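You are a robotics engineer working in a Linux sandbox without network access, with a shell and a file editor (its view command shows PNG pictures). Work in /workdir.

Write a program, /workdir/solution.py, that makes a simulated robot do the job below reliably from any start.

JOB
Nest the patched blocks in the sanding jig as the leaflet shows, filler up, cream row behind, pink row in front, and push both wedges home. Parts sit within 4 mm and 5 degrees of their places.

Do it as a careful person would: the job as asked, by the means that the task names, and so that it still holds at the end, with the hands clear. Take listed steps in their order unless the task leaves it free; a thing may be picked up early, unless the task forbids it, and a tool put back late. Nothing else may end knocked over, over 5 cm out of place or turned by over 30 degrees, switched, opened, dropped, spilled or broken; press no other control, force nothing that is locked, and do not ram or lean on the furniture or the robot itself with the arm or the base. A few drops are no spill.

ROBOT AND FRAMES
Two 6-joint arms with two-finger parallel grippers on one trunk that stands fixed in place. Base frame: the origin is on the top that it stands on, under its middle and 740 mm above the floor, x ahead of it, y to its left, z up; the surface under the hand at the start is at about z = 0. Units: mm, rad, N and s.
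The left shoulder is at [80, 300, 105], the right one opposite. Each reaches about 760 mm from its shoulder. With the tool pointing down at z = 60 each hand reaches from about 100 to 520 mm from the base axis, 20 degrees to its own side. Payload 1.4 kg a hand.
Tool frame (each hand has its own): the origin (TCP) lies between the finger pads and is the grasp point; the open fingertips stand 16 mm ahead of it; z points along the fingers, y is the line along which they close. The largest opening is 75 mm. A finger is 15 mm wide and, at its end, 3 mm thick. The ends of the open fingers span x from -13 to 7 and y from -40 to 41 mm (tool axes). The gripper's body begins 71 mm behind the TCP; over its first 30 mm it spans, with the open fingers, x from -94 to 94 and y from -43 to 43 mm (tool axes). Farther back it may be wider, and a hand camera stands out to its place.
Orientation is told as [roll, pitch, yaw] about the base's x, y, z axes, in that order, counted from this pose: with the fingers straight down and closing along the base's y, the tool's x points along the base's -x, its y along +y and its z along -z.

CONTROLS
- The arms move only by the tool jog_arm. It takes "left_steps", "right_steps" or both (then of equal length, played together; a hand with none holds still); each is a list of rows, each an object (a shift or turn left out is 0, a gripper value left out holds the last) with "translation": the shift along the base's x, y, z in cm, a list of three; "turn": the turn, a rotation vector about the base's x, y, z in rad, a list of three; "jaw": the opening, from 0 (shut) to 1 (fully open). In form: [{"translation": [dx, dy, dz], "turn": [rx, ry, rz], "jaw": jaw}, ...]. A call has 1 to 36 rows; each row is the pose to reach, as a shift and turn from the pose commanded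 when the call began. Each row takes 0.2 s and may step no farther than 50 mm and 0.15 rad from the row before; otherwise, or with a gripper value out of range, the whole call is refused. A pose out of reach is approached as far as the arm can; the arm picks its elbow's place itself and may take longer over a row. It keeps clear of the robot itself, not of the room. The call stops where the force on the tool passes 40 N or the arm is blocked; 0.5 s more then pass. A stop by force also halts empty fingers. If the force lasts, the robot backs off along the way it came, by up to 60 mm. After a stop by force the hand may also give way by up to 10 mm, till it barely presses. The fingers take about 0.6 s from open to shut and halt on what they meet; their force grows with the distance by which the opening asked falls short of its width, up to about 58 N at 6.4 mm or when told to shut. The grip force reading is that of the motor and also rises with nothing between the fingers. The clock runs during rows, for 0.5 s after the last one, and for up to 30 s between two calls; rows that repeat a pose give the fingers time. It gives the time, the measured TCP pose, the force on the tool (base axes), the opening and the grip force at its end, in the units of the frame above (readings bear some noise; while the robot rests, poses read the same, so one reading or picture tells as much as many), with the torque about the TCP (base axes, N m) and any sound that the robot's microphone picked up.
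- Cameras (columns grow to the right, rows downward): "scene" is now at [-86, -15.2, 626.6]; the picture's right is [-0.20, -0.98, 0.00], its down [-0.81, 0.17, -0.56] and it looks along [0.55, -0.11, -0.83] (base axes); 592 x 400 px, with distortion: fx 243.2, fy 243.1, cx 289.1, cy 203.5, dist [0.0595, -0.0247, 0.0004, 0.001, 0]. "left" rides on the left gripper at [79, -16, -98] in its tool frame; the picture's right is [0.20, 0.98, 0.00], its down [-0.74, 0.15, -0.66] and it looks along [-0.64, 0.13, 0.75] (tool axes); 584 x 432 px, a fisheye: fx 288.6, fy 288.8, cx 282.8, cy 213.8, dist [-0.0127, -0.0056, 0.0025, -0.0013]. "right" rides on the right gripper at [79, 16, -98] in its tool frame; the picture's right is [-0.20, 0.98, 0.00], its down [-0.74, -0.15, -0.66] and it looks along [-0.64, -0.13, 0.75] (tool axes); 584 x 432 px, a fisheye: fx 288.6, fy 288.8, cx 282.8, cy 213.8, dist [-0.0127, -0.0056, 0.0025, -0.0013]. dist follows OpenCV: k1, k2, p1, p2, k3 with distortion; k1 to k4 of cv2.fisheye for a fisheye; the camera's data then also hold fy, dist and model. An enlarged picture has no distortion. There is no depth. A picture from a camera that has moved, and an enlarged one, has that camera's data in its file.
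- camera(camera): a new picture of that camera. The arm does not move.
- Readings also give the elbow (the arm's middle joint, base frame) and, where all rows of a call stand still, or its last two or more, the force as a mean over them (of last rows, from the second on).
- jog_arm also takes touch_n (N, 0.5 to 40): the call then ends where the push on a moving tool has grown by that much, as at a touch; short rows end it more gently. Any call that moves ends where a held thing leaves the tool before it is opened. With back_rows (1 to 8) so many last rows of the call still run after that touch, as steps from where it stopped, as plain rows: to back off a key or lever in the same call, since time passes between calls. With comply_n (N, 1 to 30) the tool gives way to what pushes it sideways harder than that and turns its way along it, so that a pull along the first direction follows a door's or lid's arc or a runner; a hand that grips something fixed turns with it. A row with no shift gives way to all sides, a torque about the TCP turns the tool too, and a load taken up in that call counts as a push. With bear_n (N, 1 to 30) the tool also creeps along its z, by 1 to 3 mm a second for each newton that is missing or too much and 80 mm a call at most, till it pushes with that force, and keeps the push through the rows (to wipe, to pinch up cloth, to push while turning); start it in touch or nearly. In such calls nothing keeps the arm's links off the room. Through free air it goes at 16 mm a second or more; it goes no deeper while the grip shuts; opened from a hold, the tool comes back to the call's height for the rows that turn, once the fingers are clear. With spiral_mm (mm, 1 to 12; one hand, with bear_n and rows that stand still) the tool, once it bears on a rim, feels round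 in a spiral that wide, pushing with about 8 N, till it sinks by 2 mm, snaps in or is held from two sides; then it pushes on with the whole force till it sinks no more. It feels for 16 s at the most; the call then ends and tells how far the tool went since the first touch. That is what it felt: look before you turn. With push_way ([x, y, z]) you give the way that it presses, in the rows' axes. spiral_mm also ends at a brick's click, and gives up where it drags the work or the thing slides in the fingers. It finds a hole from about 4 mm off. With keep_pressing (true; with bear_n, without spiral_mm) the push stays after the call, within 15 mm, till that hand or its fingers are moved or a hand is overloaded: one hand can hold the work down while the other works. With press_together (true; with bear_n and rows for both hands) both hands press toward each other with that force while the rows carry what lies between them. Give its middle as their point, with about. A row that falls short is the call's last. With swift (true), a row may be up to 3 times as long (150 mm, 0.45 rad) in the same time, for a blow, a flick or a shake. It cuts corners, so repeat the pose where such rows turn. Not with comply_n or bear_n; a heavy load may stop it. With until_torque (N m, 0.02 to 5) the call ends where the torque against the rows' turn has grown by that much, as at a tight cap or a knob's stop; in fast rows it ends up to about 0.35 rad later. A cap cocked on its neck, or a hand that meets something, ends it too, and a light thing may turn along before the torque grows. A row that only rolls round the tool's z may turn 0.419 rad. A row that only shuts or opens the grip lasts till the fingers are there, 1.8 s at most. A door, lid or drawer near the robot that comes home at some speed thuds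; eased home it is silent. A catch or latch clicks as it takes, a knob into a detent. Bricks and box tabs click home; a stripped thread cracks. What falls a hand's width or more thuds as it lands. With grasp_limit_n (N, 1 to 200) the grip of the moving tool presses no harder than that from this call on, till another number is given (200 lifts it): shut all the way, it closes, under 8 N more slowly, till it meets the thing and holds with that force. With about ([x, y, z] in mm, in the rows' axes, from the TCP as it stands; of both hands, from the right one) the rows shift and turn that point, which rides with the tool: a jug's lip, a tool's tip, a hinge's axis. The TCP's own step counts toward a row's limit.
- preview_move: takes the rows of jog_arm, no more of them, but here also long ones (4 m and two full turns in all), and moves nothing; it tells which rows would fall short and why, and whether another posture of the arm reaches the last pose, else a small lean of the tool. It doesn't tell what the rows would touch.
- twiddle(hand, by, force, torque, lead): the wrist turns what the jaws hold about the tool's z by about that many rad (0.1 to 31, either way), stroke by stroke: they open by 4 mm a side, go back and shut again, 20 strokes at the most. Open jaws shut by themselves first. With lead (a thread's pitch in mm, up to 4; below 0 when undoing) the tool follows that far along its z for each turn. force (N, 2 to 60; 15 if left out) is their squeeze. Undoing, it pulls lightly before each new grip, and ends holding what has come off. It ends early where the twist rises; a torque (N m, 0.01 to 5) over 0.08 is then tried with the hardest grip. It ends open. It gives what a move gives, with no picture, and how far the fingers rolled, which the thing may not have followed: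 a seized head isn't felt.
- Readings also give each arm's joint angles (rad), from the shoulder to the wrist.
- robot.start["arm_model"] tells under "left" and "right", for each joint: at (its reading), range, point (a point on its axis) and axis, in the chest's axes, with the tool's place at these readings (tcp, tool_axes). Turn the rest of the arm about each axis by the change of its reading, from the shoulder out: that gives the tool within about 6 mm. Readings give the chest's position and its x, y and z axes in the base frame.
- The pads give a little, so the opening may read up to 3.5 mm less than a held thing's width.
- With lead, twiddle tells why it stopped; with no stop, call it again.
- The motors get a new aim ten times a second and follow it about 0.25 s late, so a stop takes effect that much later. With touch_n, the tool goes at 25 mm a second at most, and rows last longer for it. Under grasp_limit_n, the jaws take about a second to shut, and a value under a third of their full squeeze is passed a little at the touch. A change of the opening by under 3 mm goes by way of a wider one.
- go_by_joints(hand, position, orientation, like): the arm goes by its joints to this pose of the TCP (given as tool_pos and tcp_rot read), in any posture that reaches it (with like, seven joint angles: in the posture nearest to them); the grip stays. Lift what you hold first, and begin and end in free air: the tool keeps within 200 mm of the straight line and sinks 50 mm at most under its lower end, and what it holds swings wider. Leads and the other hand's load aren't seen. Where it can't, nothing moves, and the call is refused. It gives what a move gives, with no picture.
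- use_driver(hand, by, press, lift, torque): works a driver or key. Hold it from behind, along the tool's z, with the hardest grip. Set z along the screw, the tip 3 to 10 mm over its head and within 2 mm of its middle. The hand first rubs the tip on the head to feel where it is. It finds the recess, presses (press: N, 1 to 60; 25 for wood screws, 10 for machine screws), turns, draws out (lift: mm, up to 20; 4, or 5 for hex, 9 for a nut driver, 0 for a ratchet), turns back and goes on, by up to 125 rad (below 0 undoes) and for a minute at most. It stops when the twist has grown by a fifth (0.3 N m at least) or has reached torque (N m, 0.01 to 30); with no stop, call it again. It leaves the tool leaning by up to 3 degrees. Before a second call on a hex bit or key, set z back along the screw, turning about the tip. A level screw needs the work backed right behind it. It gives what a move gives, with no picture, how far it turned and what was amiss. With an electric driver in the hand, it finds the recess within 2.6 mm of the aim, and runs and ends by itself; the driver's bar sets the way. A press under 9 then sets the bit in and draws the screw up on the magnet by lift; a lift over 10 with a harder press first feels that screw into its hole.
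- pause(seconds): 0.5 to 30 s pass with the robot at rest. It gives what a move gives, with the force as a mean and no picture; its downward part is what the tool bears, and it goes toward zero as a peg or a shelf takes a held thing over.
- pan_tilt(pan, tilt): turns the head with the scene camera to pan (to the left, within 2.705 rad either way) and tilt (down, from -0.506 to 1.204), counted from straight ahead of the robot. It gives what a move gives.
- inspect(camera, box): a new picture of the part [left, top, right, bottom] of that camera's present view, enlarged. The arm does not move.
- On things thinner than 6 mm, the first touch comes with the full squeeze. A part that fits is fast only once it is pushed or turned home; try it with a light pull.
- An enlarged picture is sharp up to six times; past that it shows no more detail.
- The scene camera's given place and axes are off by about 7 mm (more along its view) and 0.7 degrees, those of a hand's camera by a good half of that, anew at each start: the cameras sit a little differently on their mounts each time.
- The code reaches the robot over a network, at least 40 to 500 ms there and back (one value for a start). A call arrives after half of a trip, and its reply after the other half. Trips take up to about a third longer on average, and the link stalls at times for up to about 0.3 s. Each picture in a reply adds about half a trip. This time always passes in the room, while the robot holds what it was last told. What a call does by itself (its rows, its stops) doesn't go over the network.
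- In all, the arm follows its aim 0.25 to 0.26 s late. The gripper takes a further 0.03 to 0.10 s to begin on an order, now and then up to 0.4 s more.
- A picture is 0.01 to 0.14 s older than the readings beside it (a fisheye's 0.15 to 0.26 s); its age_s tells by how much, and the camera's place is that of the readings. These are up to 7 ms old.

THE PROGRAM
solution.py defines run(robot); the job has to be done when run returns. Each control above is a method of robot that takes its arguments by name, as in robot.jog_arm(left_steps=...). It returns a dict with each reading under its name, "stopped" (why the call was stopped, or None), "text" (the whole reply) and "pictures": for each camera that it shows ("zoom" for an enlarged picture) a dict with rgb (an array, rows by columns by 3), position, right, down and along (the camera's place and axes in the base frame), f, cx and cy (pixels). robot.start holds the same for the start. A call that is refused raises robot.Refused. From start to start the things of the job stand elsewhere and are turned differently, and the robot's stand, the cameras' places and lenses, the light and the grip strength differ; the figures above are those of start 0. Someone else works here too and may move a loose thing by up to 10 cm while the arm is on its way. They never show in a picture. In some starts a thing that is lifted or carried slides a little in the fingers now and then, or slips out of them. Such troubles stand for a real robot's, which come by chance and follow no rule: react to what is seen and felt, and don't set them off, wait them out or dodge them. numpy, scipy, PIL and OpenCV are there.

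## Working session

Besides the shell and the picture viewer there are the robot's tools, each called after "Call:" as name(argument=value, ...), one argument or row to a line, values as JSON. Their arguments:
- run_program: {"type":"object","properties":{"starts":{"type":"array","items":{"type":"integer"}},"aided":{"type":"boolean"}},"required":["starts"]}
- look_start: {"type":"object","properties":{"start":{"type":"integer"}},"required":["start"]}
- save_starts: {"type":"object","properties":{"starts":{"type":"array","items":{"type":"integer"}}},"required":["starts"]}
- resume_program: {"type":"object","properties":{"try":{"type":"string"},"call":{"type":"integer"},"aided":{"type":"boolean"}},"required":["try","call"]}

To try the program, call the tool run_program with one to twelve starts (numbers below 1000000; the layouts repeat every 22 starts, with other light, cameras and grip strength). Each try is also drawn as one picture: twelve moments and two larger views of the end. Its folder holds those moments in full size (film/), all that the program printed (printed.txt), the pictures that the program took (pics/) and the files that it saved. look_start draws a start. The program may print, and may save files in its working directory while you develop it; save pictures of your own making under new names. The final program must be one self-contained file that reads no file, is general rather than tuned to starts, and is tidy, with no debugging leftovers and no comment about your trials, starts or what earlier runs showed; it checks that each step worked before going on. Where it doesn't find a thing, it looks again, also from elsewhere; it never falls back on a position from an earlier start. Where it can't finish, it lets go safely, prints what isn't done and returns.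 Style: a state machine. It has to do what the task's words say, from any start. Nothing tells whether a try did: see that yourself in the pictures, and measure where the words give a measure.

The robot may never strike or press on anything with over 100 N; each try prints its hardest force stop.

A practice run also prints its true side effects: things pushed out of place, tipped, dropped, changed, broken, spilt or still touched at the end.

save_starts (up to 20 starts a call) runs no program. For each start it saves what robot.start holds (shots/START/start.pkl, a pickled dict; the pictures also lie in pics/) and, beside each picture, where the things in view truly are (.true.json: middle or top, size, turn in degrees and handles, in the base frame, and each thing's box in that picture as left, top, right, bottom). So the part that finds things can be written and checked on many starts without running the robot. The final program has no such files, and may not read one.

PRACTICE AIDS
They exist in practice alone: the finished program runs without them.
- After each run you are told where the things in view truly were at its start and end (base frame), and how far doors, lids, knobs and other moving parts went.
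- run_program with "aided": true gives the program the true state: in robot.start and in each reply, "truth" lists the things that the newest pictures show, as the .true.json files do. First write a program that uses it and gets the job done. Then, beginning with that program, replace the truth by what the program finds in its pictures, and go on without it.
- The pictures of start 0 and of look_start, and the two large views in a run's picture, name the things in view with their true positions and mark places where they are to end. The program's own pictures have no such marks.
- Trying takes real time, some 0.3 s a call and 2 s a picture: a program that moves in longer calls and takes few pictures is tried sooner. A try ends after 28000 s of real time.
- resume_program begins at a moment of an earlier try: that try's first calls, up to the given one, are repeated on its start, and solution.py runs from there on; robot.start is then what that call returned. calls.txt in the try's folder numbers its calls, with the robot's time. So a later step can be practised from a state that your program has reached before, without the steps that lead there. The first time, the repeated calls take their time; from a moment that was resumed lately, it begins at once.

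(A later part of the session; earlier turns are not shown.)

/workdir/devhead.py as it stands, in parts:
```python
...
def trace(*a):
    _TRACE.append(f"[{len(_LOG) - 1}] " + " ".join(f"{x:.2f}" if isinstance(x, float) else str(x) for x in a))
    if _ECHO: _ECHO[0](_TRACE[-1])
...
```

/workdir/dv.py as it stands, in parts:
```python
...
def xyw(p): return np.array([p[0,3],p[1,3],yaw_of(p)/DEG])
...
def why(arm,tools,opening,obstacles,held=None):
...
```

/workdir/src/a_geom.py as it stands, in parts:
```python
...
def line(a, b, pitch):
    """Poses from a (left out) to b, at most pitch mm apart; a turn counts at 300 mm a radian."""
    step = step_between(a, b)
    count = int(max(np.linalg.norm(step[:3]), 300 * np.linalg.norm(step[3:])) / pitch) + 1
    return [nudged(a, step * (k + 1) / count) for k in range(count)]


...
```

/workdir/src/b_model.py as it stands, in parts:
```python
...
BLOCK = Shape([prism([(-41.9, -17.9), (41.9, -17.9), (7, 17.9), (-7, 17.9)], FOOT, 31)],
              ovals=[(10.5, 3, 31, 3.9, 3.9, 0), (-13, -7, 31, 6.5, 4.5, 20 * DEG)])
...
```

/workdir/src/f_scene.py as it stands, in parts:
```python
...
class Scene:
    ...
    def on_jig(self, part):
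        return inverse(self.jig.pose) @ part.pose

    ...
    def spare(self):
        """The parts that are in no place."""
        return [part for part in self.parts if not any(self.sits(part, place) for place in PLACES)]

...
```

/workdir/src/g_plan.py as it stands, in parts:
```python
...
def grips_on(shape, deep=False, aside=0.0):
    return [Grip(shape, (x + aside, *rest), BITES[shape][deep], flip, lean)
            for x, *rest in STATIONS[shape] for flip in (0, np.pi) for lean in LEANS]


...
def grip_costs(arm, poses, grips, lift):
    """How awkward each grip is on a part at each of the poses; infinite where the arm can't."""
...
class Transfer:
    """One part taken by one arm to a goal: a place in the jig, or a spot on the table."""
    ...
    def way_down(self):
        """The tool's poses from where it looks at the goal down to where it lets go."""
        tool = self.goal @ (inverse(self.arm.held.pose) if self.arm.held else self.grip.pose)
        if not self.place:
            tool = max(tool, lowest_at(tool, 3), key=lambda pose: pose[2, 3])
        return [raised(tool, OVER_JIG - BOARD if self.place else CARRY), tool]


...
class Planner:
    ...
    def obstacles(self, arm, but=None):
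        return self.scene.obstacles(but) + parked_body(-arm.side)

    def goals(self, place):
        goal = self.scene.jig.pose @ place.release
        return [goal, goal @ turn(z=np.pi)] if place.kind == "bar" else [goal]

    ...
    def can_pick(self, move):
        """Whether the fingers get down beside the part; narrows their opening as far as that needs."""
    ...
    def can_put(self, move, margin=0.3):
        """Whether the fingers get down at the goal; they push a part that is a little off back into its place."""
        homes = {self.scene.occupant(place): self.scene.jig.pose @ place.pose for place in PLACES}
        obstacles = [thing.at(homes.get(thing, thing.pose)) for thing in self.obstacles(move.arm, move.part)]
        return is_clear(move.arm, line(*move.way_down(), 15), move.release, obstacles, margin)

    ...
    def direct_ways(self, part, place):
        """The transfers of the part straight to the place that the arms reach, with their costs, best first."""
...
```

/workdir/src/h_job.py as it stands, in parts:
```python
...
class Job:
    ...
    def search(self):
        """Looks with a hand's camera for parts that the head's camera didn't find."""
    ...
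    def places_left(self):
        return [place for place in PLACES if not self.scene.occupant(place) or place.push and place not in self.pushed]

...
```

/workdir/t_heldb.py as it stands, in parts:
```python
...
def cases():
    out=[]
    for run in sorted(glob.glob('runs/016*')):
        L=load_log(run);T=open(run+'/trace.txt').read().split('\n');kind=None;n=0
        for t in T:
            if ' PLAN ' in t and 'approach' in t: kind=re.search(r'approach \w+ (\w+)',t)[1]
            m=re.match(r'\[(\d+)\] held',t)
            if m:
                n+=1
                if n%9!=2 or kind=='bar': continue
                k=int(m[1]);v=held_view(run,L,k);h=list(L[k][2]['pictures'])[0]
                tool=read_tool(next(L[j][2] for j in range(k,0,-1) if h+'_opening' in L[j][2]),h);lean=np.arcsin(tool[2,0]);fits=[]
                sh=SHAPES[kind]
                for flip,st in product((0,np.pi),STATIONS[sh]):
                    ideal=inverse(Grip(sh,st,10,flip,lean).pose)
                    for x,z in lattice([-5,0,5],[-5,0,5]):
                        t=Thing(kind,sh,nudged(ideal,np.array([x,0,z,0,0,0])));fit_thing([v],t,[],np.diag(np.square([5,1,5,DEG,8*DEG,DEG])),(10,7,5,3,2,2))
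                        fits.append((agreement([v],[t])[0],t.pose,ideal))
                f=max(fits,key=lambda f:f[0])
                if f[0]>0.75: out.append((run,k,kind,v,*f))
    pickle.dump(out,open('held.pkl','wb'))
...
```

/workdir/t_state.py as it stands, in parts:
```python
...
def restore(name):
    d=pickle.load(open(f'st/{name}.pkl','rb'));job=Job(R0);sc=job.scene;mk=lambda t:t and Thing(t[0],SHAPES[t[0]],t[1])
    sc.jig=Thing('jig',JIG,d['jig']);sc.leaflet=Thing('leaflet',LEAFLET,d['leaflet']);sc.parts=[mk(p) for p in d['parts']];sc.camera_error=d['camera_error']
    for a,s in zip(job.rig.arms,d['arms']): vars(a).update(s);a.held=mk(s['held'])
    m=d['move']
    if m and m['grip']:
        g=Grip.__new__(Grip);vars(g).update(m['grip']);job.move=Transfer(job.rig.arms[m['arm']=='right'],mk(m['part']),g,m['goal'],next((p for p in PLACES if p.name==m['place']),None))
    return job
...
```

```bash
cd /workdir && awk '/^\[290\] PLAN/,/^\[298\]/' runs/017_start16/trace.txt | cut -c1-200 | grep -v "track\|STATE"; echo; awk '/^\[376\] PLAN/,/^\[384\]/' runs/017_start16/trace.txt | cut -c1-200 | grep -v "STATE"; cat t_show.py | head -30
```

```text
[290] PLAN None slide left pink [   6.62  426.56 -166.17] [  0.06 738.64  32.91   1.58  -1.31   0.  ] [  0.04 754.97  32.91   1.59  -1.31   0.  ] [  16.55  432.4  -148.86]
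[291] send left 36 0 {} None [ 1.16 -0.58  0.64  0.17  0.15 -0.18] [-0.3, 0.2, 2.0] 0.00
[292] send left 16 0 {} None [-0.32 -0.33  1.5   0.3   0.63 -0.38] [0.6, -0.2, 1.1] 0.00
[293] locate left 0.00 0.00 [-0. -0.  0. -0.  0.  0.] exp [1.02 0.95 0.69] left [1.55 1.43 1.15 0.29 0.31 0.29]
[294] send left 9 None {'touch_n': 12.0} None [ 0.1  -0.17  1.88  0.31  0.52 -0.31] [0.3, -0.2, 1.0] 0.00
[295] send left 6 None {'touch_n': 12.0} None [ 0.64 -0.72  4.45  0.3   0.06 -0.26] [-0.3, -0.4, 0.1] 0.00
[296] send left 9 None {} None [ 1.05 -0.26 -3.49 -0.    0.11 -0.06] [-0.1, -0.2, -2.1] 0.00
[297] send left 35 0.00 {} None [ 0.73 -0.67 -0.61 -0.2  -0.29 -0.02] [-2.5, 2.0, 0.1] 0.00
[306] part pink [   6.61  426.55 -166.13] 0.00 0.99 169.99
[306] redness [-0.07 -0.06 -0.06 -0.06 -0.05 -0.03  0.08  0.09  0.09  0.09  0.1   0.11]
[306] redness [-0.07 -0.06 -0.06 -0.06 -0.05 -0.03  0.08  0.09  0.09  0.09  0.1   0.11]
[306] PLAN None slide left pink [   6.61  426.55 -166.13] [  0.06 738.63  32.91   1.58  -1.31   0.  ] [  0.04 754.97  32.91   1.59  -1.31   0.  ] [  16.52  432.39 -148.82]
[307] send left 36 0 {} None [-0.3  -0.41  3.3   0.16  0.11 -0.38] [0.9, -0.5, 1.1] 0.00
[308] send left 1 0 {} None [-0.3  -0.31  2.9   0.16  0.11 -0.38] [0.2, 0.4, 2.1] 0.00
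[309] locate left 0.00 0.00 [-0. -0.  0.  0.  0.  0.] exp [1.03 0.95 0.69] left [1.56 1.43 1.15 0.29 0.31 0.29]
[310] send left 9 None {'touch_n': 12.0} None [-0.   -1.63  2.27  0.08  0.28 -0.34] [-0.7, -0.1, 0.7] 0.00
[311] send left 6 None {'touch_n': 12.0} None [ 0.5  -0.57  3.35  0.19 -0.11 -0.35] [2.7, 0.6, 1.4] 0.00
[312] send left 9 None {} None [ 0.34 -0.51 -2.59  0.06 -0.06 -0.  ] [0.6, 0.1, -2.4] 0.00
[313] send left 35 0.00 {} None [ 2.73 -0.57 -1.21 -0.11 -0.61  0.  ] [-1.8, 0.9, 0.7] 0.00
[322] part pink [   7.87  427.3  -165.93] 0.00 0.99 169.75
[322] redness [-0.07 -0.06 -0.06 -0.06 -0.05 -0.03  0.08  0.09  0.09  0.1   0.1   0.11]
[322] redness [-0.07 -0.06 -0.06 -0.06 -0.05 -0.03  0.08  0.09  0.09  0.1   0.1   0.11]
[322] PLAN None slide left pink [   7.87  427.3  -165.93] [  0.06 740.03  32.91   1.58  -1.31  -0.  ] [  0.04 756.42  32.91   1.59  -1.31  -0.  ] [  17.77  433.18 -148.62]
[323] send left 36 0 {} None [ 0.94 -1.14  2.49  0.22 -0.   -0.12] [-1.7, -0.9, 0.8] 0.00
[324] send left 1 0 {} None [ 0.84 -1.04  2.39  0.21  0.11 -0.12] [-1.1, 0.8, 1.4] 0.00
[325] locate left 0.00 0.00 [-0. -0.  0. -0.  0. -0.] exp [1.02 0.95 0.7 ] left [1.55 1.43 1.15 0.29 0.31 0.29]
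[326] send left 9 None {'touch_n': 12.0} None [ 0.29 -1.77  0.47  0.2   0.28 -0.35] [-5.7, -0.4, 0.8] 0.00
[327] send left 6 None {'touch_n': 12.0} None [ 1.12 -1.58  2.14  0.42 -0.16 -0.47] [2.6, 1.3, 0.7] 0.00
[328] send left 9 None {} None [ 0.56 -0.64 -2.29 -0.11 -0.13 -0.  ] [-4.1, 0.2, -0.1] 0.00
[329] send left 35 0.00 {} None [ 1.83  0.73 -0.11 -0.24 -0.41 -0.08] [-2.0, 2.3, 0.2] 0.00
[338] part pink [   8.42  427.61 -165.6 ] 0.00 0.98 169.54
[338] redness [-0.07 -0.06 -0.06 -0.06 -0.05 -0.03  0.08  0.09  0.09  0.09  0.1   0.11]
[338] redness [-0.07 -0.06 -0.06 -0.06 -0.05 -0.03  0.08  0.09  0.09  0.09  0.1   0.11]
[338] PLAN None slide left pink [   8.42  427.61 -165.6 ] [  0.06 740.64  32.91   1.58  -1.31   0.  ] [  0.04 757.1   32.91   1.59  -1.31   0.  ] [  18.28  433.54 -148.29]
[339] send left 36 0 {} None [-0.8  -1.59  2.39  0.32  0.17 -0.33] [-1.3, -0.8, 0.8] 0.00
[340] send left 1 0 {} None [-0.9  -1.59  2.19  0.32  0.17 -0.33] [-0.7, -1.3, 1.6] 0.00
[341] locate left 0.00 0.00 [-0. -0.  0. -0.  0.  0.] exp [1.03 0.95 0.7 ] left [1.55 1.43 1.15 0.29 0.31 0.29]
[342] send left 9 None {'touch_n': 12.0} None [-0.19 -1.92  0.66  0.32  0.17 -0.39] [0.6, 0.0, 0.6] 0.00
[343] send left 6 None {'touch_n': 12.0} None [ 0.   -1.27  1.44  0.41  0.18 -0.4 ] [1.1, 0.3, 1.7] 0.00
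[344] send left 9 None {} None [ 0.16 -0.95 -2.39 -0.24  0.21  0.  ] [-3.8, -0.5, -1.3] 0.00
[345] send left 36 0.00 {} None [ 0.23 -0.97  1.49 -0.03 -0.6   0.28] [-2.7, 1.5, 1.5] 0.00
[346] send left 1 0.00 {} None [ 0.23 -1.07  1.49 -0.03 -0.6   0.28] [-3.0, 1.1, 1.3] 0.00
[355] part pink [   9.95  428.21 -164.85] 0.00 0.98 169.03
[355] redness [-0.07 -0.06 -0.06 -0.06 -0.05 -0.03  0.08  0.09  0.09  0.1   0.1   0.11]
[355] redness [-0.07 -0.06 -0.06 -0.06 -0.05 -0.03  0.08  0.09  0.09  0.1   0.1   0.11]
[355] PLAN middle bar approach left bar [-386.38    9.7    85.5 ] [-47.5   0.  -90. ] 36 [  0.19 206.53  24.76   0.51  -0.     0.26] [ -0.46 480.9   42.76  -1.91  -0.     0.26]
[356] send left 22 50 {} None [ 0.6  -2.27  1.18 -0.38 -0.04 -0.49] [0.2, 0.4, 1.6] 49.80
[357] locate left 0.97 319.20 [ 0.25  0.81  0.31  0.18 -0.32  0.19] exp [1.02 0.95 0.67] left [0.49 0.63 0.71 0.18 0.1  0.07]
[358] send left 5 36 {} None [ 0.59 -1.6   0.45 -0.09  0.18  0.02] [-0.1, -0.4, 1.5] 35.80
[359] send left 5 None {'touch_n': 12.0} None [ 0.54 -1.33  2.19 -0.08  0.18  0.14] [0.7, -0.5, 1.3] 35.80
[360] send left 2 None {'touch_n': 12.0} None [ 0.47 -1.63  1.04 -0.16  0.27  0.14] [0.7, -0.4, 1.1] 35.80
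[361] send left 3 0 {'grasp_limit_n': 40.0} None [-0.53 -1.83  0.64 -0.23  0.36  0.02] [-2.5, -0.7, 1.0] 19.40
[362] send left 9 None {} None [ 2.41 -0.17 -2.59 -0.18 -0.12 -0.06] [0.4, 0.2, -2.8] 19.40
[363] held 1.00 [-0.04 -1.13  0.16 -0.06 -0.01 -0.03] [-1.36 -0.08 -1.86 -0.02 -0.43 -0.01]
[364] send left 36 None {} None [-0.44 -1.45 -0.83 -0.01  0.18  0.22] [2.5, -0.8, 0.0] 19.40
[365] send left 21 None {} None [-1.63 -0.83 -0.53 -0.8   0.42 -0.06] [0.1, -0.6, 0.7] 19.40
[366] held 1.00 [-0.17 -0.17  0.48 -0.01 -0.13 -0.09] [-1.53 -0.25 -1.38 -0.03 -0.56 -0.1 ]
[366] locate left 0.96 556.01 [ 0.76  0.74 -0.1   0.13 -0.03  0.1 ] exp [0.97 0.98 0.64] left [0.24 0.37 0.18 0.09 0.05 0.04]
[368] ends 0.91 105.20 [ 0.16  0.25  0.8   0.38 -0.01  0.02]
[369] send left 3 None {} None [-1.04 -1.21 -3.23 -0.25  0.54 -0.06] [4.8, -2.6, -0.3] 19.40
[370] send left 12 None {'touch_n': 12.0} None [ 0.45 -0.91 -0.13  0.23 -0.45  0.16] [4.1, -2.3, -0.6] 19.40
[371] held 0.87 [-0.13 -0.09  0.34  0.03 -0.16  0.  ] [-1.21 -0.18 -1.74 -0.01 -0.33 -0.12]
[371] locate left 0.97 407.45 [ 0.21  0.25 -0.6   0.11 -0.04  0.02] exp [0.96 0.96 0.64] left [0.21 0.38 0.15 0.13 0.05 0.05]
[373] ends 0.95 87.80 [0.11 0.21 0.35 0.09 0.03 0.02]
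[373] SEAT 1 0 [-0.51 -0.58  0.59  0.42 -0.12  0.12]
[374] send left 3 33 {} None [ 0.85 -0.71  1.07  0.31 -0.3  -0.2 ] [1.6, -1.1, 0.1] 32.40
[375] send left 5 None {} None [ 0.84 -1.22 -0.09  0.   -0.    0.  ] [-3.2, 2.3, -1.3] 32.40
[376] locate left 0.95 560.39 [ 0.4  -0.13 -0.15  0.12 -0.01 -0.06] exp [0.95 0.96 0.63] left [0.26 0.37 0.18 0.09 0.05 0.05]
[376] PLAN None slide left pink [   9.95  428.21 -164.85] [  0.08 757.06  33.91  -1.58   1.31  -0.  ] [  0.21 718.21  33.91  -1.72   1.31  -0.  ] [ -86.71  453.84 -164.85]
[377] send left 18 0 {} None [ 0.39 -1.28 -0.6   0.41  0.29 -0.34] [2.2, 0.1, -0.6] 0.00
[378] locate left 0.00 0.00 [ 0.  0.  0. -0.  0.  0.] exp [1.   0.96 0.74] left [1.48 1.46 1.22 0.29 0.32 0.29]
[379] send left 9 None {'touch_n': 12.0} None [ 0.95 -1.2   2.61  0.46 -0.56 -0.09] [-5.0, -0.3, 0.7] 0.00
[380] send left 16 None {'touch_n': 12.0} None [-0.98 -1.05 -3.63  0.    0.49  0.3 ] [4.3, 1.5, -1.0] 0.00
[381] send left 7 None {} None [-0.15 -0.68 -3.81  0.01 -0.12 -0.  ] [0.0, 0.2, -1.2] 0.00
[382] send left 36 0.00 {} None [-0.27 -1.57 -0.91 -0.51  0.24 -0.22] [-2.3, 3.1, 0.7] 0.00
[383] send left 4 0.00 {} None [-0.47 -1.46  0.02 -0.44 -0.08 -0.31] [-1.0, -0.8, -1.3] 0.00
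[392] part pink [   9.39  428.73 -165.54] 0.00 0.99 169.38
[392] redness [-0.07 -0.06 -0.06 -0.06 -0.05 -0.03  0.08  0.09  0.09  0.1   0.1   0.11]
[392] redness [-0.07 -0.06 -0.06 -0.06 -0.05 -0.03  0.08  0.09  0.09  0.1   0.1   0.11]
[392] PLAN cream block 1 from the left approach left cream [-138.92 -272.64  -74.62] [-18.   124.65  90.  ] 51.80 [ -1.08 376.76  38.5    2.13  -0.     0.61] [ -0.27 558.29  56.5   -2.09  -0.     0.61
[393] send left 36 51.80 {} None [-0.51 -0.16  1.62 -0.36  0.11 -0.15] [0.1, 0.5, 0.8] 51.30
[394] locate left 0.97 1269.01 [-0.87  0.89  1.59 -0.45  0.14  0.12] exp [1.   1.01 0.68] left [0.21 0.21 0.1  0.06 0.04 0.02]
[395] send left 5 51.80 {} None [-0.48  0.41  2.05 -0.4   0.18 -0.  ] [-1.2, 1.2, 0.9] 51.30
[396] send left 5 None {'touch_n': 12.0} None [-0.12 -0.27  1.22 -0.25  0.36 -0.06] [-1.7, 0.8, 0.2] 51.30
[397] send left 3 0 {'grasp_limit_n': 40.0} None [-0.42 -0.07  0.72 -0.28  0.17 -0.04] [1.8, -0.3, 0.7] 35.10
[398] send left 8 None {} None [-1.01 -1.42 -0.19 -0.29 -0.09 -0.16] [-0.4, 0.4, -2.2] 35.10
[399] held 1.00 [-0.44  0.54 -0.26  0.1   0.15 -0.13] [-1.25  0.16  0.04  0.14 -0.17 -0.17]
[400] send left 36 None {} None [ 0.4  -1.68 -0.52  0.06 -0.09  0.08] [1.4, -1.3, -0.8] 35.10
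[401] send left 27 None {} None [ 1.26 -0.84  3.48 -0.88  0.04  0.08] [-0.2, -0.7, 0.4] 35.10
[402] held 0.99 [-0.02 -0.22 -1.    0.01 -1.07 -0.  ] [-1.27 -0.06 -0.96  0.15 -1.24 -0.17]
[402] locate left 0.90 432.32 [ 1.21  1.05  1.14  0.02 -0.16  0.19] exp [0.95 0.97 0.65] left [0.45 0.47 0.46 0.11 0.11 0.08]
[402] entry [ 1. -0.  0.] [-2.  -4.5  0. ] 3.50
[403] send left 2 None {} None [-0.3  -0.19 -3.56 -0.4   0.69 -0.17] [3.4, -2.1, -0.9] 35.10
[404] send left 12 None {'touch_n': 12.0} None [-1.89 -0.15  0.25 -0.03  0.63 -0.  ] [-4.6, 2.4, 1.1] 35.10
[405] held 1.00 [-0.03 -0.04 -0.3  -0.04 -0.28  0.03] [-1.29 -0.1  -1.26  0.12 -1.52 -0.14]
[405] locate left 0.98 299.31 [-0.33 -0.19  0.55  0.09 -0.13 -0.08] exp [0.94 0.96 0.64] left [0.45 0.55 0.23 0.19 0.12 0.07]
[405] SEAT 1 0 [-0.11 -2.18  1.21 -0.67  0.49 -0.31]
[406] send left 3 48.80 {} None [-2.09 -0.15  0.75 -0.03  0.63  0.11] [1.3, -1.2, -0.2] 49.20
[407] send left 5 None {} None [-0.15 -0.25 -0.41  0.07  0.06 -0.05] [-2.1, 1.0, -0.1] 49.20
[408] locate left 0.92 494.25 [-0.23  0.3  -0.31  0.1   0.   -0.11] exp [0.94 0.95 0.64] left [0.38 0.4  0.28 0.11 0.08 0.07]
[408] PLAN None approach right cream [-238.11 -434.04   88.82] [-175. -280.   90.] 51.80 [  1.61 220.55  31.63  -0.86   0.     0.17] [  1.1  318.29  31.63  -0.32   0.     0.17]
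[409] send left 36 49.20 {} None [-1.81 -0.56  0.05 -0.14  0.31 -0.6 ] [-1.6, -2.3, -1.1] 49.20
[410] send left 24 49.20 {} None [ 0.55 -1.65  0.03  0.09  0.17 -0.57] [1.2, -1.0, -1.0] 49.20
[411] send right 36 51.80 {} None [ 1.22 -1.23 -0.02 -0.4  -0.52  0.23] [-0.2, -1.5, -2.7] 52.10
[412] send right 6 51.80 {} None [-1.25 -1.18  2.04 -0.14  0.37  0.13] [0.4, -0.4, 1.1] 52.10
[413] locate right 0.91 625.42 [-0.09  1.09 -0.57  0.07  0.16 -0.3 ] exp [1.82 3.97 2.2 ] left [0.35 0.64 0.43 0.1  0.07 0.09]
[414] send right 3 51.80 {} None [-0.39 -2.11  1.35  0.05  0.41 -0.13] [-0.3, -0.2, 0.3] 52.10
[415] send right 6 None {'touch_n': 12.0} None [-0.61  0.05  0.85  0.05  0.41 -0.02] [-0.6, -1.5, 0.7] 52.10
[416] send right 3 0 {'grasp_limit_n': 40.0} None [-0.41 -0.15  0.15 -0.07  0.13  0.09] [0.0, -2.0, 3.6] 35.20
[417] send right 9 None {} None [-0.17  0.94 -1.24  0.21  0.17  0.16] [-0.8, -0.8, -1.2] 35.20
[418] held 0.94 [-0.11  0.25 -0.23 -0.2   0.13  0.18] [-0.61  0.05 -0.19 -0.17 -0.01  0.29]
[419] send right 21 None {} None [ 0.03  0.18  0.78  0.08  0.15 -0.17] [-2.1, -1.8, -0.9] 35.20
[420] held 0.94 [-0.02 -0.01  0.05 -0.01  0.05 -0.03] [-0.62  0.04 -0.14 -0.18  0.04  0.26]
[420] locate right 0.97 968.78 [ 0.73  0.14 -0.48  0.08 -0.04 -0.17] exp [1.14 1.13 0.83] left [0.17 0.22 0.13 0.06 0.05 0.03]
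[421] send right 5 None {} None [-0.12  0.63  1.43  0.13  0.16 -0.26] [-0.1, -0.1, 0.6] 35.20
[422] send right 3 None {'touch_n': 12.0} None [ 0.08  0.43  1.13  0.13  0.16 -0.31] [1.8, 2.9, 5.5] 35.20
[423] send right 3 48.80 {} None [ 0.28 -0.17 -0.37 -0.03  0.15 -0.18] [-0.9, -1.2, 0.9] 49.10
[424] send right 7 None {} None [-0.04 -0.38 -1.39 -0.   -0.   -0.  ] [0.6, 0.9, -1.0] 49.10
[425] locate right 0.97 895.57 [ 0.59 -0.1  -0.62 -0.02 -0.06 -0.11] exp [1.06 1.05 0.73] left [0.17 0.24 0.12 0.07 0.05 0.03]
[425] PLAN cream block 2 from the left approach left cream [-174.5  -280.32   90.03] [-18.    75.35 -90.  ] 51.80 [ -1.12 345.8   38.88   1.9    0.     0.52] [ -0.35 534.27  56.88  -2.01  -0.     0.52
[426] send right 36 49.10 {} None [ 1.1  -1.97 -0.41  0.21 -0.24 -0.1 ] [-0.1, -0.8, 1.0] 49.10
[427] send right 8 49.10 {} None [ 0.57 -0.    0.25 -0.21  0.17 -0.04] [1.6, 1.9, -1.3] 49.10
[428] send left 35 51.80 {} None [ 0.01  0.39 -0.16 -0.03 -0.37 -0.23] [-0.1, 0.0, 0.7] 51.90
[429] locate left 0.97 989.59 [-0.1   0.65  0.87 -0.18  0.15  0.07] exp [0.97 0.97 0.65] left [0.22 0.26 0.12 0.07 0.05 0.03]
[430] send left 5 51.80 {} None [ 0.46 -0.63  0.78 -0.21 -0.21 -0.17] [0.1, 0.7, 0.9] 51.90
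[431] send left 5 None {'touch_n': 12.0} None [ 0.62 -1.01  1.76 -0.15 -0.14 -0.23] [0.1, 0.2, 1.2] 51.90
[432] send left 3 0 {'grasp_limit_n': 40.0} None [ 0.62 -1.11  1.66 -0.37 -0.13 -0.14] [-0.2, 0.7, 0.9] 35.30
[433] send left 8 None {} stopped in row 8 (left hand): the held thing left the tool;  [ 0.72 -0.07 -0.78 -0.17  0.15 -0.06] [-0.1, 0.4, 0.0] 0.10
[433] TROUBLE the left arm was stopped: stopped in row 8 (left hand): the held thing left the tool; the commanded pose is now the measured one
[434] send left 7 None {} None [-0.35 -0.44 -0.27  0.   -0.   -0.06] [-0.4, 0.8, -2.4] 0.10
[435] send left 34 0.10 {} None [-0.59 -0.75  0.2   0.02  0.27  0.13] [2.5, -2.6, -0.9] 0.10
[444] part cream [-180.64 -274.95  110.44] 0.00 0.98 282.30
[444] redness [-0.07 -0.07 -0.06 -0.06 -0.05 -0.03  0.08  0.09  0.09  0.1   0.1   0.11]
[444] redness [-0.07 -0.07 -0.06 -0.06 -0.05 -0.03  0.08  0.09  0.09  0.1   0.1   0.11]
[444] PLAN cream block 2 from the left approach left cream [-180.64 -274.95  110.44] [-18.    75.35 -90.  ] 51.80 [ -1.12 335.71  38.88   2.25   0.     0.52] [ -0.35 534.27  56.88  -2.01  -0.     0.52
[445] send left 33 51.80 {} None [-1.2   0.12  1.41 -0.08  0.1  -0.1 ] [0.1, 0.2, 1.0] 52.20
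[446] locate left 0.97 919.56 [-0.4   0.84  0.84 -0.19  0.06  0.12] exp [0.96 0.97 0.65] left [0.24 0.3  0.14 0.08 0.06 0.03]
[447] send left 5 51.80 {} None [-1.43 -0.57  1.41 -0.24  0.25 -0.04] [0.8, 0.8, 0.9] 52.20
[448] send left 5 None {'touch_n': 12.0} None [-0.67 -0.35  1.59 -0.22  0.29  0.16] [-0.2, -0.2, 1.3] 52.20
[449] send left 3 0 {'grasp_limit_n': 40.0} None [-0.97 -0.35  0.69 -0.22  0.29  0.05] [1.2, -1.2, 2.4] 35.00
[450] send left 8 None {} None [-1.45 -0.31 -0.75 -0.2  -0.09  0.02] [-0.5, 0.5, -2.6] 35.00
[451] held 0.97 [-0.23  1.02  0.29 -0.15  0.26 -0.11] [-1.4   0.14  0.42 -0.02 -0.06  0.01]
[452] send left 36 None {} None [-0.2   0.62  0.02 -0.09 -0.26  0.36] [0.1, -0.1, 0.5] 35.00
[453] send left 35 None {} None [-2.15 -0.73 -0.41 -0.36  0.52 -0.01] [-2.2, 0.3, -1.0] 35.00
[454] held 0.99 [-0.36 -0.19 -0.02  0.28 -0.57 -0.56] [-1.76 -0.06  0.39  0.27 -0.62 -0.55]
[454] locate left 0.94 677.51 [-0.62 -0.79 -0.18 -0.04  0.06 -0.17] exp [0.94 0.94 0.63] left [0.28 0.3  0.21 0.08 0.06 0.04]
[454] entry [ 1.5 -7.5  0. ] [-2.  0. -0.] 3.50
< truncated lines 148-1295 >
... ] [-0.   -0.01  0.  ] 0.99 777.05
[855] track wedge [  80.33 -252.84  -92.3 ] [ 0.   -0.01  0.01] 0.99 464.40
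[855] track pink [-234.01 -319.41  -86.13] [-0. -0. -0.] 0.99 323.53
[855] track pink [   4.41 -270.26   98.79] [-0.    0.    0.01] 0.97 302.08
[855] track pink [ -97.3  -385.09  -23.58] [ 0.   -0.   -0.01] 0.99 199.83
[855] track wedge [-354.28 -280.75   31.1 ] [-0.01  0.    0.01] 0.97 481.63
[855] track pink [-315.77  276.97   59.52] [-0.01 -0.   -0.01] 0.98 120.77
[855] track pink [-419.79  348.55   59.8 ] [-0.    0.01  0.01] 0.96 122.33
[855] track bar [-48.21  -0.81 -90.  ] [-0.05  0.39 -0.12] 0.97 742.15
[855] track pink [   9.42  428.75 -165.55] [ 0.01 -0.01  0.03] 0.98 169.38
[855] track cream [-17.85 124.1   90.02] [ 0. -0.  0.] 0.97 185.52
[855] track cream [-18.33  74.85 -90.09] [-0.   -0.    0.02] 0.97 192.00
[855] track cream [ -18.75 -125.3   -90.04] [ 0.34  0.1  -0.01] 0.97 415.77
[855] track cream [-17.8  -76.78  89.95] [-0.01 -0.    0.  ] 0.99 335.77
[855] track cream [-18.38 -24.3  -89.93] [-0.04  0.09 -0.2 ] 1.00 184.18
[856] send left 21 75.00 {} None [ 1.41  1.13 -0.36  0.28  0.11 -0.46] [1.0, 0.5, 0.6] 74.80
[857] locate left 0.99 282.88 [-0.36 -0.32  0.09 -0.02  0.12  0.02] exp [0.91 0.91 0.61] left [0.65 0.82 0.63 0.24 0.14 0.09]
[858] send left 12 75.00 {} None [ 0.2   1.47 -0.88 -0.33 -0.44 -0.54] [-3.0, 2.1, -1.0] 74.80
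[859] locate left 0.93 894.66 [ 0.31  0.56 -0.04 -0.12 -0.14  0.11] exp [0.91 0.91 0.61] left [0.34 0.26 0.18 0.06 0.08 0.04]
[859] track bar [-48.12  -0.85 -90.  ] [ 0.04 -0.09  0.01] 0.88 110.17
[859] track cream [ -18.79 -125.29  -89.71] [-0.02  0.04  0.33] 0.98 33.32
[860] send left 36 75.00 {} None [-0.6   1.33 -0.37 -0.15  0.22 -0.01] [-0.6, 2.6, -1.7] 74.80
[861] send left 4 75.00 {} None [ 0.43  0.56  0.42 -0.2   0.16 -0.01] [-1.6, 2.8, -0.7] 74.80
[862] locate left 0.96 565.67 [-0.79 -0.31  0.1  -0.1   0.11 -0.15] exp [0.92 0.92 0.61] left [0.44 0.45 0.17 0.1  0.1  0.04]
[863] send left 36 50 {} None [ 0.68  0.87 -0.29  0.02 -0.05 -0.61] [1.5, -1.0, -1.4] 49.50
[864] send left 7 50 {} None [ 1.04  1.36 -1.14  0.14 -0.01 -0.35] [0.9, -1.8, -1.5] 49.50
[865] send right 30 75.00 {} None [-0.88 -0.13  1.36 -0.08 -0.04  0.13] [0.9, 0.1, 1.3] 74.90
[866] locate right 0.90 1054.25 [-0.15 -0.82  0.24 -0.08  0.05 -0.14] exp [0.93 0.93 0.62] left [0.31 0.35 0.32 0.07 0.08 0.04]
[867] send right 27 75.00 {} None [ 0.47  0.55  1.28  0.37 -0.08 -0.31] [-0.8, -3.4, -1.8] 74.90
[868] locate right 0.97 526.22 [ 0.64 -0.09  0.08  0.06 -0.04 -0.11] exp [0.94 0.94 0.63] left [0.52 0.41 0.2  0.09 0.11 0.05]
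[869] send right 36 50 {} None [ 0.48  0.97 -0.63  0.2   0.13  0.13] [-0.9, 1.9, -2.0] 49.80
[870] send right 20 50 {} None [ 0.95  0.33  0.06 -0.17 -0.05  0.24] [2.3, 1.2, -0.8] 49.80
[871] send left 27 75.00 {} None [-0.03 -0.24  0.69 -0.23 -0.47 -0.1 ] [-1.2, -1.2, -0.9] 74.60
[872] locate left 0.90 663.56 [ 0.49 -0.66  0.12  0.05 -0.01 -0.01] exp [0.92 0.92 0.62] left [0.92 0.54 0.61 0.06 0.1  0.1 ]
[872] part None [-75.29  77.66 -90.17] 18.00 0.70 67.08
[872] part None [-75.32 -24.88 -90.3 ] 18.00 0.61 68.13
[873] send left 27 75.00 {} None [ 0.85  1.42 -0.94 -0.11 -0.13 -0.38] [-3.1, 1.6, -1.6] 74.60
[874] locate left 0.96 798.73 [ 0.62  1.01 -0.01 -0.02 -0.02  0.13] exp [0.91 0.91 0.61] left [0.3  0.31 0.2  0.08 0.07 0.04]
[874] track bar [-48.08  -0.84 -90.  ] [ 0.03 -0.03  0.  ] 0.86 104.90
[874] track cream [-18.31 -24.35 -89.73] [ 0.02 -0.08  0.19] 0.98 107.58
[875] send left 9 75.00 {} None [ 0.38  1.83 -1.59 -0.05 -0.01 -0.44] [-4.5, -0.3, -1.3] 74.60
[876] locate left 0.95 800.85 [0.12 0.3  0.18 0.11 0.01 0.11] exp [0.91 0.91 0.61] left [0.29 0.34 0.16 0.09 0.05 0.05]
[876] track bar [-47.83  -1.06 -89.86] [ 0.02 -0.33  0.14] 0.88 88.90
[877] send left 25 50 {} None [-0.43  0.04 -1.92 -0.26 -0.19 -0.16] [-1.8, 1.8, 0.1] 49.80
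[878] send right 36 75.00 {} None [-1.61  1.42 -0.58  0.28  0.06 -0.29] [-0.9, -0.7, -0.7] 75.00
[879] send right 5 75.00 {} None [-1.43  0.52  1.29  0.15  0.1  -0.1 ] [0.6, 0.5, 0.8] 75.00
[880] locate right 0.94 775.99 [-0.05 -0.16 -0.16 -0.01  0.01 -0.  ] exp [0.93 0.92 0.61] left [0.37 0.29 0.32 0.08 0.07 0.05]
[881] send right 36 50 {} None [ 1.88  0.69  0.02  0.12 -0.51  0.14] [1.2, 1.8, -2.1] 49.80
[882] send right 5 50 {} None [-0.85 -0.57  1.27 -0.13 -0.16  0.08] [2.2, 2.1, -0.6] 49.80
[883] send left 22 75.00 {} None [-0.25  0.18 -0.57  0.23 -0.06 -0.43] [0.9, 0.1, 1.2] 74.70
[884] locate left 0.99 266.68 [ 0.13  0.04  0.66  0.02  0.13 -0.01] exp [0.91 0.91 0.61] left [0.96 0.73 0.78 0.19 0.23 0.08]
[884] TROUBLE no part in sight can be brought to be the cream block 3 from the left
[885] send left 22 50 {} None [ 1.18 -1.06 -2.71 -0.22 -0.07 -0.04] [-1.9, 1.1, 0.2] 49.90
[894] track bar [-280.96    5.74   88.7 ] [-0.  0. -0.] 1.00 777.05
[894] track wedge [  80.32 -252.84  -92.31] [-0.01 -0.   -0.01] 0.99 464.40
[894] track pink [-234.01 -319.4   -86.13] [0. 0. 0.] 0.99 323.53
[894] track pink [   4.41 -270.26   98.79] [ 0.   -0.01  0.  ] 0.97 302.08
[894] track pink [ -97.31 -385.08  -23.58] [-0.    0.01 -0.  ] 0.99 199.83
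[894] track wedge [-354.28 -280.75   31.1 ] [ 0.01 -0.   -0.01] 0.97 481.63
[894] track pink [-315.78  276.97   59.53] [-0.01  0.    0.01] 0.97 120.77
[894] track pink [-419.78  348.56   59.79] [ 0.01  0.   -0.01] 0.96 122.33
[894] track bar [-48.21  -0.81 -90.  ] [-0.09  0.45 -0.15] 0.97 742.15
[894] track pink [   9.43  428.75 -165.56] [ 0.01 -0.   -0.01] 0.99 169.38
[894] track cream [-17.85 124.1   90.01] [-0.    0.   -0.01] 0.97 185.52
[894] track cream [-18.33  74.85 -90.09] [-0.  0. -0.] 0.97 192.00
[894] track cream [ -18.75 -125.29  -90.03] [ 0.03 -0.03 -0.33] 0.97 415.77
[894] track cream [-17.8  -76.78  89.94] [-0. -0. -0.] 0.99 335.77
[894] track cream [-18.38 -24.31 -89.93] [-0.02  0.08 -0.2 ] 1.00 184.17
[895] send left 21 75.00 {} None [ 0.11  1.45 -1.26  0.31  0.04 -0.22] [1.2, -0.2, -0.2] 74.40
[896] locate left 0.99 278.88 [-0.31 -0.29  0.21 -0.03  0.07 -0.01] exp [0.91 0.91 0.61] left [0.64 0.82 0.63 0.24 0.14 0.09]
[897] send left 12 75.00 {} None [-0.08  2.19  1.64 -0.09 -0.3  -0.2 ] [-2.3, 3.0, -0.8] 74.40
[898] locate left 0.94 900.85 [-0.52 -0.16  0.01 -0.11 -0.11 -0.13] exp [0.91 0.91 0.61] left [0.34 0.26 0.17 0.06 0.08 0.04]
[898] track bar [-48.18  -0.88 -89.96] [-0.03 -0.07  0.04] 0.91 110.68
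[899] send left 36 75.00 {} None [-0.39  0.24 -0.43 -0.34  0.06 -0.01] [-0.8, 3.4, -0.8] 74.40
[900] send left 4 75.00 {} None [-0.8   1.36 -1.27 -0.27  0.06  0.1 ] [-1.7, 1.4, -1.8] 74.40
[901] locate left 0.95 571.95 [-0.86 -0.63 -0.31 -0.06  0.1  -0.23] exp [0.92 0.92 0.61] left [0.44 0.44 0.17 0.1  0.1  0.04]
[902] send left 36 50 {} None [ 1.43  1.56 -0.35  0.09 -0.05 -0.27] [1.4, -2.7, -2.2] 50.40
[903] send left 7 50 {} None [ 1.82  2.47 -1.11 -0.22 -0.07 -0.73] [-1.1, 2.4, 0.4] 50.40
[904] send right 30 75.00 {} None [ 0.2   0.44 -0.44 -0.2  -0.02  0.24] [0.3, -0.4, 0.9] 75.00
[905] locate right 0.90 1053.69 [-0.08 -0.53  0.36 -0.02  0.02 -0.13] exp [0.93 0.92 0.61] left [0.29 0.35 0.32 0.07 0.08 0.04]
[906] send right 28 75.00 {} None [-0.79  0.65  0.89  0.24 -0.07 -0.55] [-0.8, -4.8, -0.3] 75.00
[907] locate right 0.97 523.64 [ 0.91 -0.28  0.07  0.08 -0.05 -0.11] exp [0.93 0.94 0.62] left [0.52 0.41 0.2  0.09 0.12 0.05]
[908] send right 36 50 {} None [-0.27  1.97 -0.72  0.25  0.22  0.36] [0.7, -1.6, 1.4] 49.70
[909] send right 20 50 {} None [ 0.18  0.06 -1.13 -0.13 -0.16 -0.04] [2.9, 1.4, -1.0] 49.70
[910] send left 27 75.00 {} None [ 0.89  0.44 -0.49 -0.07 -0.43  0.07] [-0.1, 0.4, 0.7] 75.00
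[911] locate left 0.90 657.44 [-0.02 -0.17 -0.14  0.    0.    0.07] exp [0.92 0.92 0.62] left [0.92 0.55 0.61 0.06 0.1  0.1 ]
[911] part None [-74.88  74.72 -90.07] 18.00 0.70 68.45
[912] send left 27 75.00 {} None [-0.55  0.22 -0.94  0.   -0.36 -0.38] [-3.8, 1.7, -1.2] 75.00
[913] locate left 0.97 799.14 [ 0.58  0.77  0.07 -0.1   0.06  0.21] exp [0.91 0.91 0.6 ] left [0.3  0.32 0.2  0.09 0.07 0.04]
[913] track bar [-48.1   -0.88 -89.99] [ 0.06 -0.06 -0.02] 0.88 104.90
[913] track cream [-18.27 -24.39 -89.66] [ 0.02 -0.14  0.27] 0.99 107.63
[914] send left 9 75.00 {} None [-0.23  1.24 -0.77  0.04 -0.28 -0.2 ] [-3.0, 0.2, -1.3] 75.00
[915] locate left 0.95 800.96 [0.25 0.18 0.19 0.08 0.02 0.15] exp [0.91 0.91 0.61] left [0.3  0.34 0.16 0.09 0.05 0.05]
[915] track bar [-47.96  -1.05 -89.92] [-0.03 -0.22  0.07] 0.85 89.20
[916] send left 25 50 {} None [ 0.33 -0.24 -1.42 -0.18 -0.19 -0.05] [0.8, 0.3, -0.7] 49.80
[917] send right 36 75.00 {} None [ 1.    1.98 -0.17  0.23  0.07 -0.13] [-1.3, -0.9, -1.4] 75.10
[918] send right 5 75.00 {} None [-1.42 -0.41  0.49  0.15  0.09 -0.22] [0.4, 0.7, 0.5] 75.10
[919] locate right 0.95 775.53 [-0.17  0.3   0.09  0.01 -0.07  0.1 ] exp [0.93 0.92 0.61] left [0.37 0.3  0.32 0.08 0.07 0.05]
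[920] send right 36 50 {} None [ 3.32  0.83  0.11  0.01 -0.47  0.26] [1.8, 1.5, -1.7] 50.20
[921] send right 5 50 {} None [ 0.78 -1.93  0.17 -0.21 -0.24  0.15] [2.1, 1.5, -1.7] 50.20
[922] send left 22 75.00 {} None [-0.05  0.89  0.25  0.23 -0.24 -0.6 ] [-4.3, -0.9, -0.6] 74.70
[923] locate left 0.98 271.11 [-0.24  0.05  0.66  0.03  0.13  0.14] exp [0.91 0.91 0.61] left [0.98 0.74 0.78 0.18 0.23 0.08]
[923] TROUBLE no part in sight can be brought to be the cream block 3 from the left
[924] send left 22 50 {} None [ 1.43 -0.65 -2.81 -0.3  -0.16 -0.03] [-0.5, 0.9, -0.9] 49.60
[933] track bar [-280.96    5.75   88.7 ] [ 0.01  0.01 -0.  ] 0.99 777.04
[933] track wedge [  80.32 -252.85  -92.31] [-0.  0.  0.] 0.99 464.40
[933] track pink [-234.01 -319.4   -86.13] [0. 0. 0.] 0.99 323.53
[933] track pink [   4.41 -270.26   98.78] [-0.  0. -0.] 0.97 302.08
[933] track pink [ -97.3  -385.08  -23.58] [ 0. -0. -0.] 0.99 199.83
[933] track wedge [-354.27 -280.75   31.1 ] [ 0.   -0.01  0.01] 0.97 481.63
[933] track pink [-315.77  276.98   59.53] [ 0.01  0.   -0.  ] 0.98 120.77
[933] track pink [-419.78  348.57   59.79] [0. 0. 0.] 0.96 122.33
[933] track bar [-48.21  -0.81 -90.  ] [ 0.    0.35 -0.09] 0.97 742.15
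[933] track pink [   9.42  428.75 -165.56] [-0.01  0.01 -0.  ] 0.98 169.38
[933] track cream [-17.85 124.09  90.03] [-0.   -0.01  0.02] 0.97 185.52
[933] track cream [-18.33  74.85 -90.08] [-0.   -0.    0.01] 0.97 192.01
[933] track cream [ -18.75 -125.29  -90.04] [-0.   -0.   -0.01] 0.97 415.77
[933] track cream [-17.8  -76.78  89.95] [ 0.   -0.    0.01] 0.99 335.77
[933] track cream [-18.38 -24.31 -89.93] [-0.02  0.14 -0.27] 1.00 184.17
[934] send left 21 75.00 {} None [-1.    1.45 -1.04  0.33  0.09 -0.45] [-0.9, 0.8, -0.4] 74.80
[935] locate left 0.99 272.01 [-0.47  0.5   0.37  0.03  0.03  0.14] exp [0.91 0.91 0.61] left [0.65 0.84 0.64 0.25 0.14 0.09]
[936] send left 12 75.00 {} None [-0.58  0.89 -0.76 -0.13 -0.32 -0.2 ] [-3.0, 1.6, -0.7] 74.80
[937] locate left 0.94 899.71 [-0.22  0.1   0.11 -0.07 -0.11 -0.06] exp [0.91 0.91 0.61] left [0.34 0.27 0.18 0.06 0.08 0.04]
[937] track bar [-48.16  -0.74 -89.97] [0.08 0.01 0.03] 0.91 109.07
[937] track cream [ -18.81 -125.44  -89.79] [-0.15 -0.05  0.26] 0.98 37.33
[938] send left 36 75.00 {} None [-0.57  1.8  -0.65 -0.13  0.18 -0.01] [-0.6, 3.5, -1.2] 74.80
[939] send left 4 75.00 {} None [-0.23  1.73 -0.57 -0.17  0.12 -0.01] [-2.7, 2.6, -0.8] 74.80
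[940] locate left 0.95 561.19 [-0.87 -0.7  -0.36 -0.04  0.09 -0.24] exp [0.92 0.92 0.61] left [0.44 0.45 0.17 0.11 0.1  0.04]
[941] send left 36 50 {} None [ 0.72  0.38 -1.66  0.09 -0.07 -0.44] [1.0, -2.7, -2.2] 49.70
[942] send left 8 50 {} None [ 1.57  0.38 -2.71  0.14 -0.02 -0.35] [0.9, -1.9, -1.9] 49.70
[943] send right 30 75.00 {} None [-1.    0.65  1.08 -0.3   0.11  0.18] [0.8, -0.4, 1.4] 74.80
[944] locate right 0.90 1054.53 [ 0.03 -0.9   0.13 -0.03  0.03 -0.12] exp [0.93 0.92 0.61] left [0.3  0.36 0.32 0.07 0.09 0.04]
[945] send right 27 75.00 {} None [-0.06  1.43  0.8   0.48 -0.14 -0.31] [-1.0, -2.8, -0.9] 74.80
[946] locate right 0.97 522.06 [ 0.85 -0.33  0.09  0.13 -0.05 -0.13] exp [0.93 0.93 0.62] left [0.52 0.42 0.21 0.09 0.11 0.05]
[947] send right 36 50 {} None [0.3  1.19 0.07 0.11 0.07 0.24] [0.4, 1.0, -0.3] 50.00
[948] send right 20 50 {} None [ 0.6   0.08 -1.01 -0.32 -0.12  0.26] [2.1, 0.6, -0.8] 50.00
[949] send left 27 75.00 {} None [ 0.7   0.44 -0.98 -0.02 -0.33  0.02] [-2.2, -2.9, -0.4] 74.60
[950] locate left 0.89 659.18 [ 0.37 -0.47  0.06  0.07 -0.05 -0.06] exp [0.92 0.92 0.62] left [0.94 0.56 0.6  0.06 0.1  0.1 ]
[950] part None [-74.88  74.6  -89.93] 18.00 0.70 68.94
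[951] send left 27 75.00 {} None [-0.45  1.14 -0.92 -0.04  0.04 -0.39] [-3.9, 1.5, -1.3] 74.60
[952] locate left 0.96 802.14 [ 0.86  1.07 -0.04 -0.08 -0.01  0.2 ] exp [0.91 0.91 0.6 ] left [0.3  0.31 0.19 0.08 0.07 0.04]
[952] track bar [-48.06  -0.74 -90.02] [ 0.07 -0.07 -0.05] 0.87 106.20
[952] track cream [-18.29 -24.38 -89.72] [ 0.02 -0.12  0.21] 0.98 107.60
[953] send left 9 75.00 {} None [ 0.37  1.66 -0.16  0.13 -0.37 -0.2 ] [-3.9, -0.1, -1.6] 74.60
[954] locate left 0.94 800.12 [0.2  0.35 0.19 0.09 0.05 0.07] exp [0.91 0.91 0.61] left [0.3  0.34 0.16 0.08 0.05 0.05]
[954] track bar [-47.94  -1.1  -89.92] [-0.17 -0.33  0.09] 0.85 88.90
[955] send left 25 50 {} None [ 2.29  0.08 -2.2  -0.38 -0.08  0.15] [-1.6, 2.7, 1.6] 49.40
[956] send right 36 75.00 {} None [-1.6   1.96 -0.62  0.24 -0.06 -0.24] [-1.1, -1.1, -0.1] 74.80
[957] send right 5 75.00 {} None [-1.82  0.87 -0.21  0.04  0.12 -0.22] [-1.2, 0.0, -0.2] 74.80
[958] locate right 0.94 771.11 [-0.36  0.14  0.15 -0.02 -0.04  0.1 ] exp [0.93 0.92 0.61] left [0.37 0.3  0.32 0.08 0.07 0.05]
[959] send right 36 50 {} None [ 0.52 -0.05 -0.66 -0.11 -0.34  0.37] [1.8, 1.6, -0.9] 49.70
[960] send right 5 50 {} None [-0.42 -0.2   0.2  -0.32 -0.11  0.26] [1.8, 2.3, -0.6] 49.70
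[961] send left 22 75.00 {} None [-0.86  1.82  0.07  0.52 -0.29 -0.54] [-2.7, -1.2, -1.7] 74.70
[962] locate left 0.98 272.75 [-0.05 -0.    0.62 -0.02  0.12  0.08] exp [0.91 0.91 0.61] left [0.98 0.71 0.79 0.18 0.23 0.08]
[963] send left 22 50 {} None [-0.9  -0.43 -0.3  -0.38  0.   -0.13] [-0.5, 0.1, -0.9] 50.30
[965] track bar [-48.03  -1.17 -90.  ] [-0.11  0.01 -0.08] 0.93 433.80
[965] track cream [-17.78 123.67  89.83] [-0.25 -0.34 -0.19] 1.00 106.60
[965] track cream [-18.25  74.45 -90.18] [-0.22 -0.34 -0.09] 0.99 121.80
[965] track cream [ -18.54 -125.58  -90.04] [ 0.09 -0.29 -0.25] 0.98 157.00
[965] track cream [-17.73 -77.27  90.02] [-0.3  -0.39  0.07] 1.00 187.50
[965] track cream [-18.24 -24.77 -89.93] [-0.25 -0.3  -0.22] 1.00 166.80
[965] INSPECT [(-2.0, -1.2, 0.0), (0.2, -0.6, -0.2), (-0.2, -0.1, -0.2), (-0.5, -1.3, -0.0), (0.3, -2.7, 0.0), (-0.2, 0.1, 0.1)]
"""t_show.py run call,call,... [scale] -> v/a.png"""
from dv import *
L=load_log('runs/'+sys.argv[1]);ims=[]
for k in sys.argv[2].split(','):
    for c,p in L[int(k)][2]['pictures'].items():
        im=(255*(np.array(Image.open(p['file']).convert('RGB'))/255.)**0.8).astype('u1');cv2.putText(im,k,(5,20),0,0.6,(255,255,0),2);ims.append(im)
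mont(ims,int(sys.argv[3]) if len(sys.argv)>3 else 2)
```

```bash
cd /workdir && cat > tr.py <<'E'
"""tr.py RUN a b [regex] [width]: trace lines of calls a..b"""
import sys,re
a,b=int(sys.argv[2]),int(sys.argv[3]);pat=sys.argv[4] if len(sys.argv)>4 else '.';w=int(sys.argv[5]) if len(sys.argv)>5 else 150;n=0
for l in open(f'/workdir/runs/{sys.argv[1]}/trace.txt'):
    m=re.match(r'\[(\d+)\]',l)
    if m and a<=int(m[1])<=b and re.search(pat,l):
        print(re.sub(r' +',' ',l.rstrip())[:w]);n+=1
        if n>=60: print('...');break
E
export SRC=/workdir/old/src_017; (timeout 560 python3 t_state.py 017_start16 293,378,500 > /dev/null 2>&1 &); timeout 500 python3 t_state.py 017_start9 182; unset SRC; cat > t_x.py <<'E'
from t_state import *
job=restore('017_start9_182');sc=job.scene;pl=job.planner
place=job.places_left()[0];print(place.name,[(p.kind,xyw(sc.on_jig(p)).round(1).tolist()) for p in sc.parts if p.kind in('cream','bar')])
part=[p for p in sc.spare() if p.kind=='cream'][0]
for c,m in pl.direct_ways(part,place)[:6]: print(c,m.arm.name,pl.can_pick(m),pl.can_put(m))
for arm in job.rig.arms:
  grips=grips_on(BLOCK,aside=place.aside);goal=pl.goals(place)[0];puts=grip_costs(arm,goal,grips,39)
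  for k in np.argsort(puts)[:3]:
    m=Transfer(arm,part,grips[k],goal,place);print(arm.name,puts[k],pl.can_put(m),why(arm,line(*m.way_down(),15),m.release,pl.obstacles(arm,part)))
E
python3 t_x.py
```

```text
['st/017_start9_182.pkl']
cream block 3 from the left [('bar', [-246.3, -17.3, 95.5]), ('cream', [41.0, -318.6, -78.9]), ('bar', [-47.9, 0.9, 89.8]), ('cream', [-17.8, 123.9, 89.9]), ('cream', [-19.6, 74.0, -90.1]), ('cream', [-20.1, -126.8, -90.0]), ('cream', [-18.1, -75.6, 90.1]), ('cream', [-18.0, -25.0, -90.2])]
left 0.46962604384686585 True ['room 0.26', 'finger-jig 8.5', 'finger-bar 2.5', 'finger-cream 4.9', 'finger-cream 6.6', 'self 20.0']
left 0.5276623443232161 True ['room 0.13', 'finger-bar 2.5', 'finger-cream 4.9', 'finger-cream 6.7', 'finger-jig 8.5', 'self 20.0']
left 0.5364413406727185 True ['room 0.19', 'finger-jig 8.5', 'finger-bar 2.5', 'finger-cream 4.9', 'finger-cream 6.6', 'self 20.0']
right 2.2950464296436177 False ['room 0.23', 'finger-bar 2.5', 'finger-cream 4.9', 'finger-cream 6.6', 'finger-jig 8.5', 'camera-jig -6.1', 'camera-bar -5.5', 'camera-cream -10.5', 'camera-cream -9.2', 'camera-cream 7.7', 'self 20.0']
right 2.3409248888727436 False ['room 0.13', 'finger-bar 2.5', 'finger-cream 4.9', 'finger-cream 6.6', 'finger-jig 8.5', 'camera-jig 4.9', 'camera-bar -1.1', 'camera-cream -5.8', 'camera-cream -3.1', 'camera-cream 12.8', 'self 20.0']
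right inf False ['room -1.00']
```

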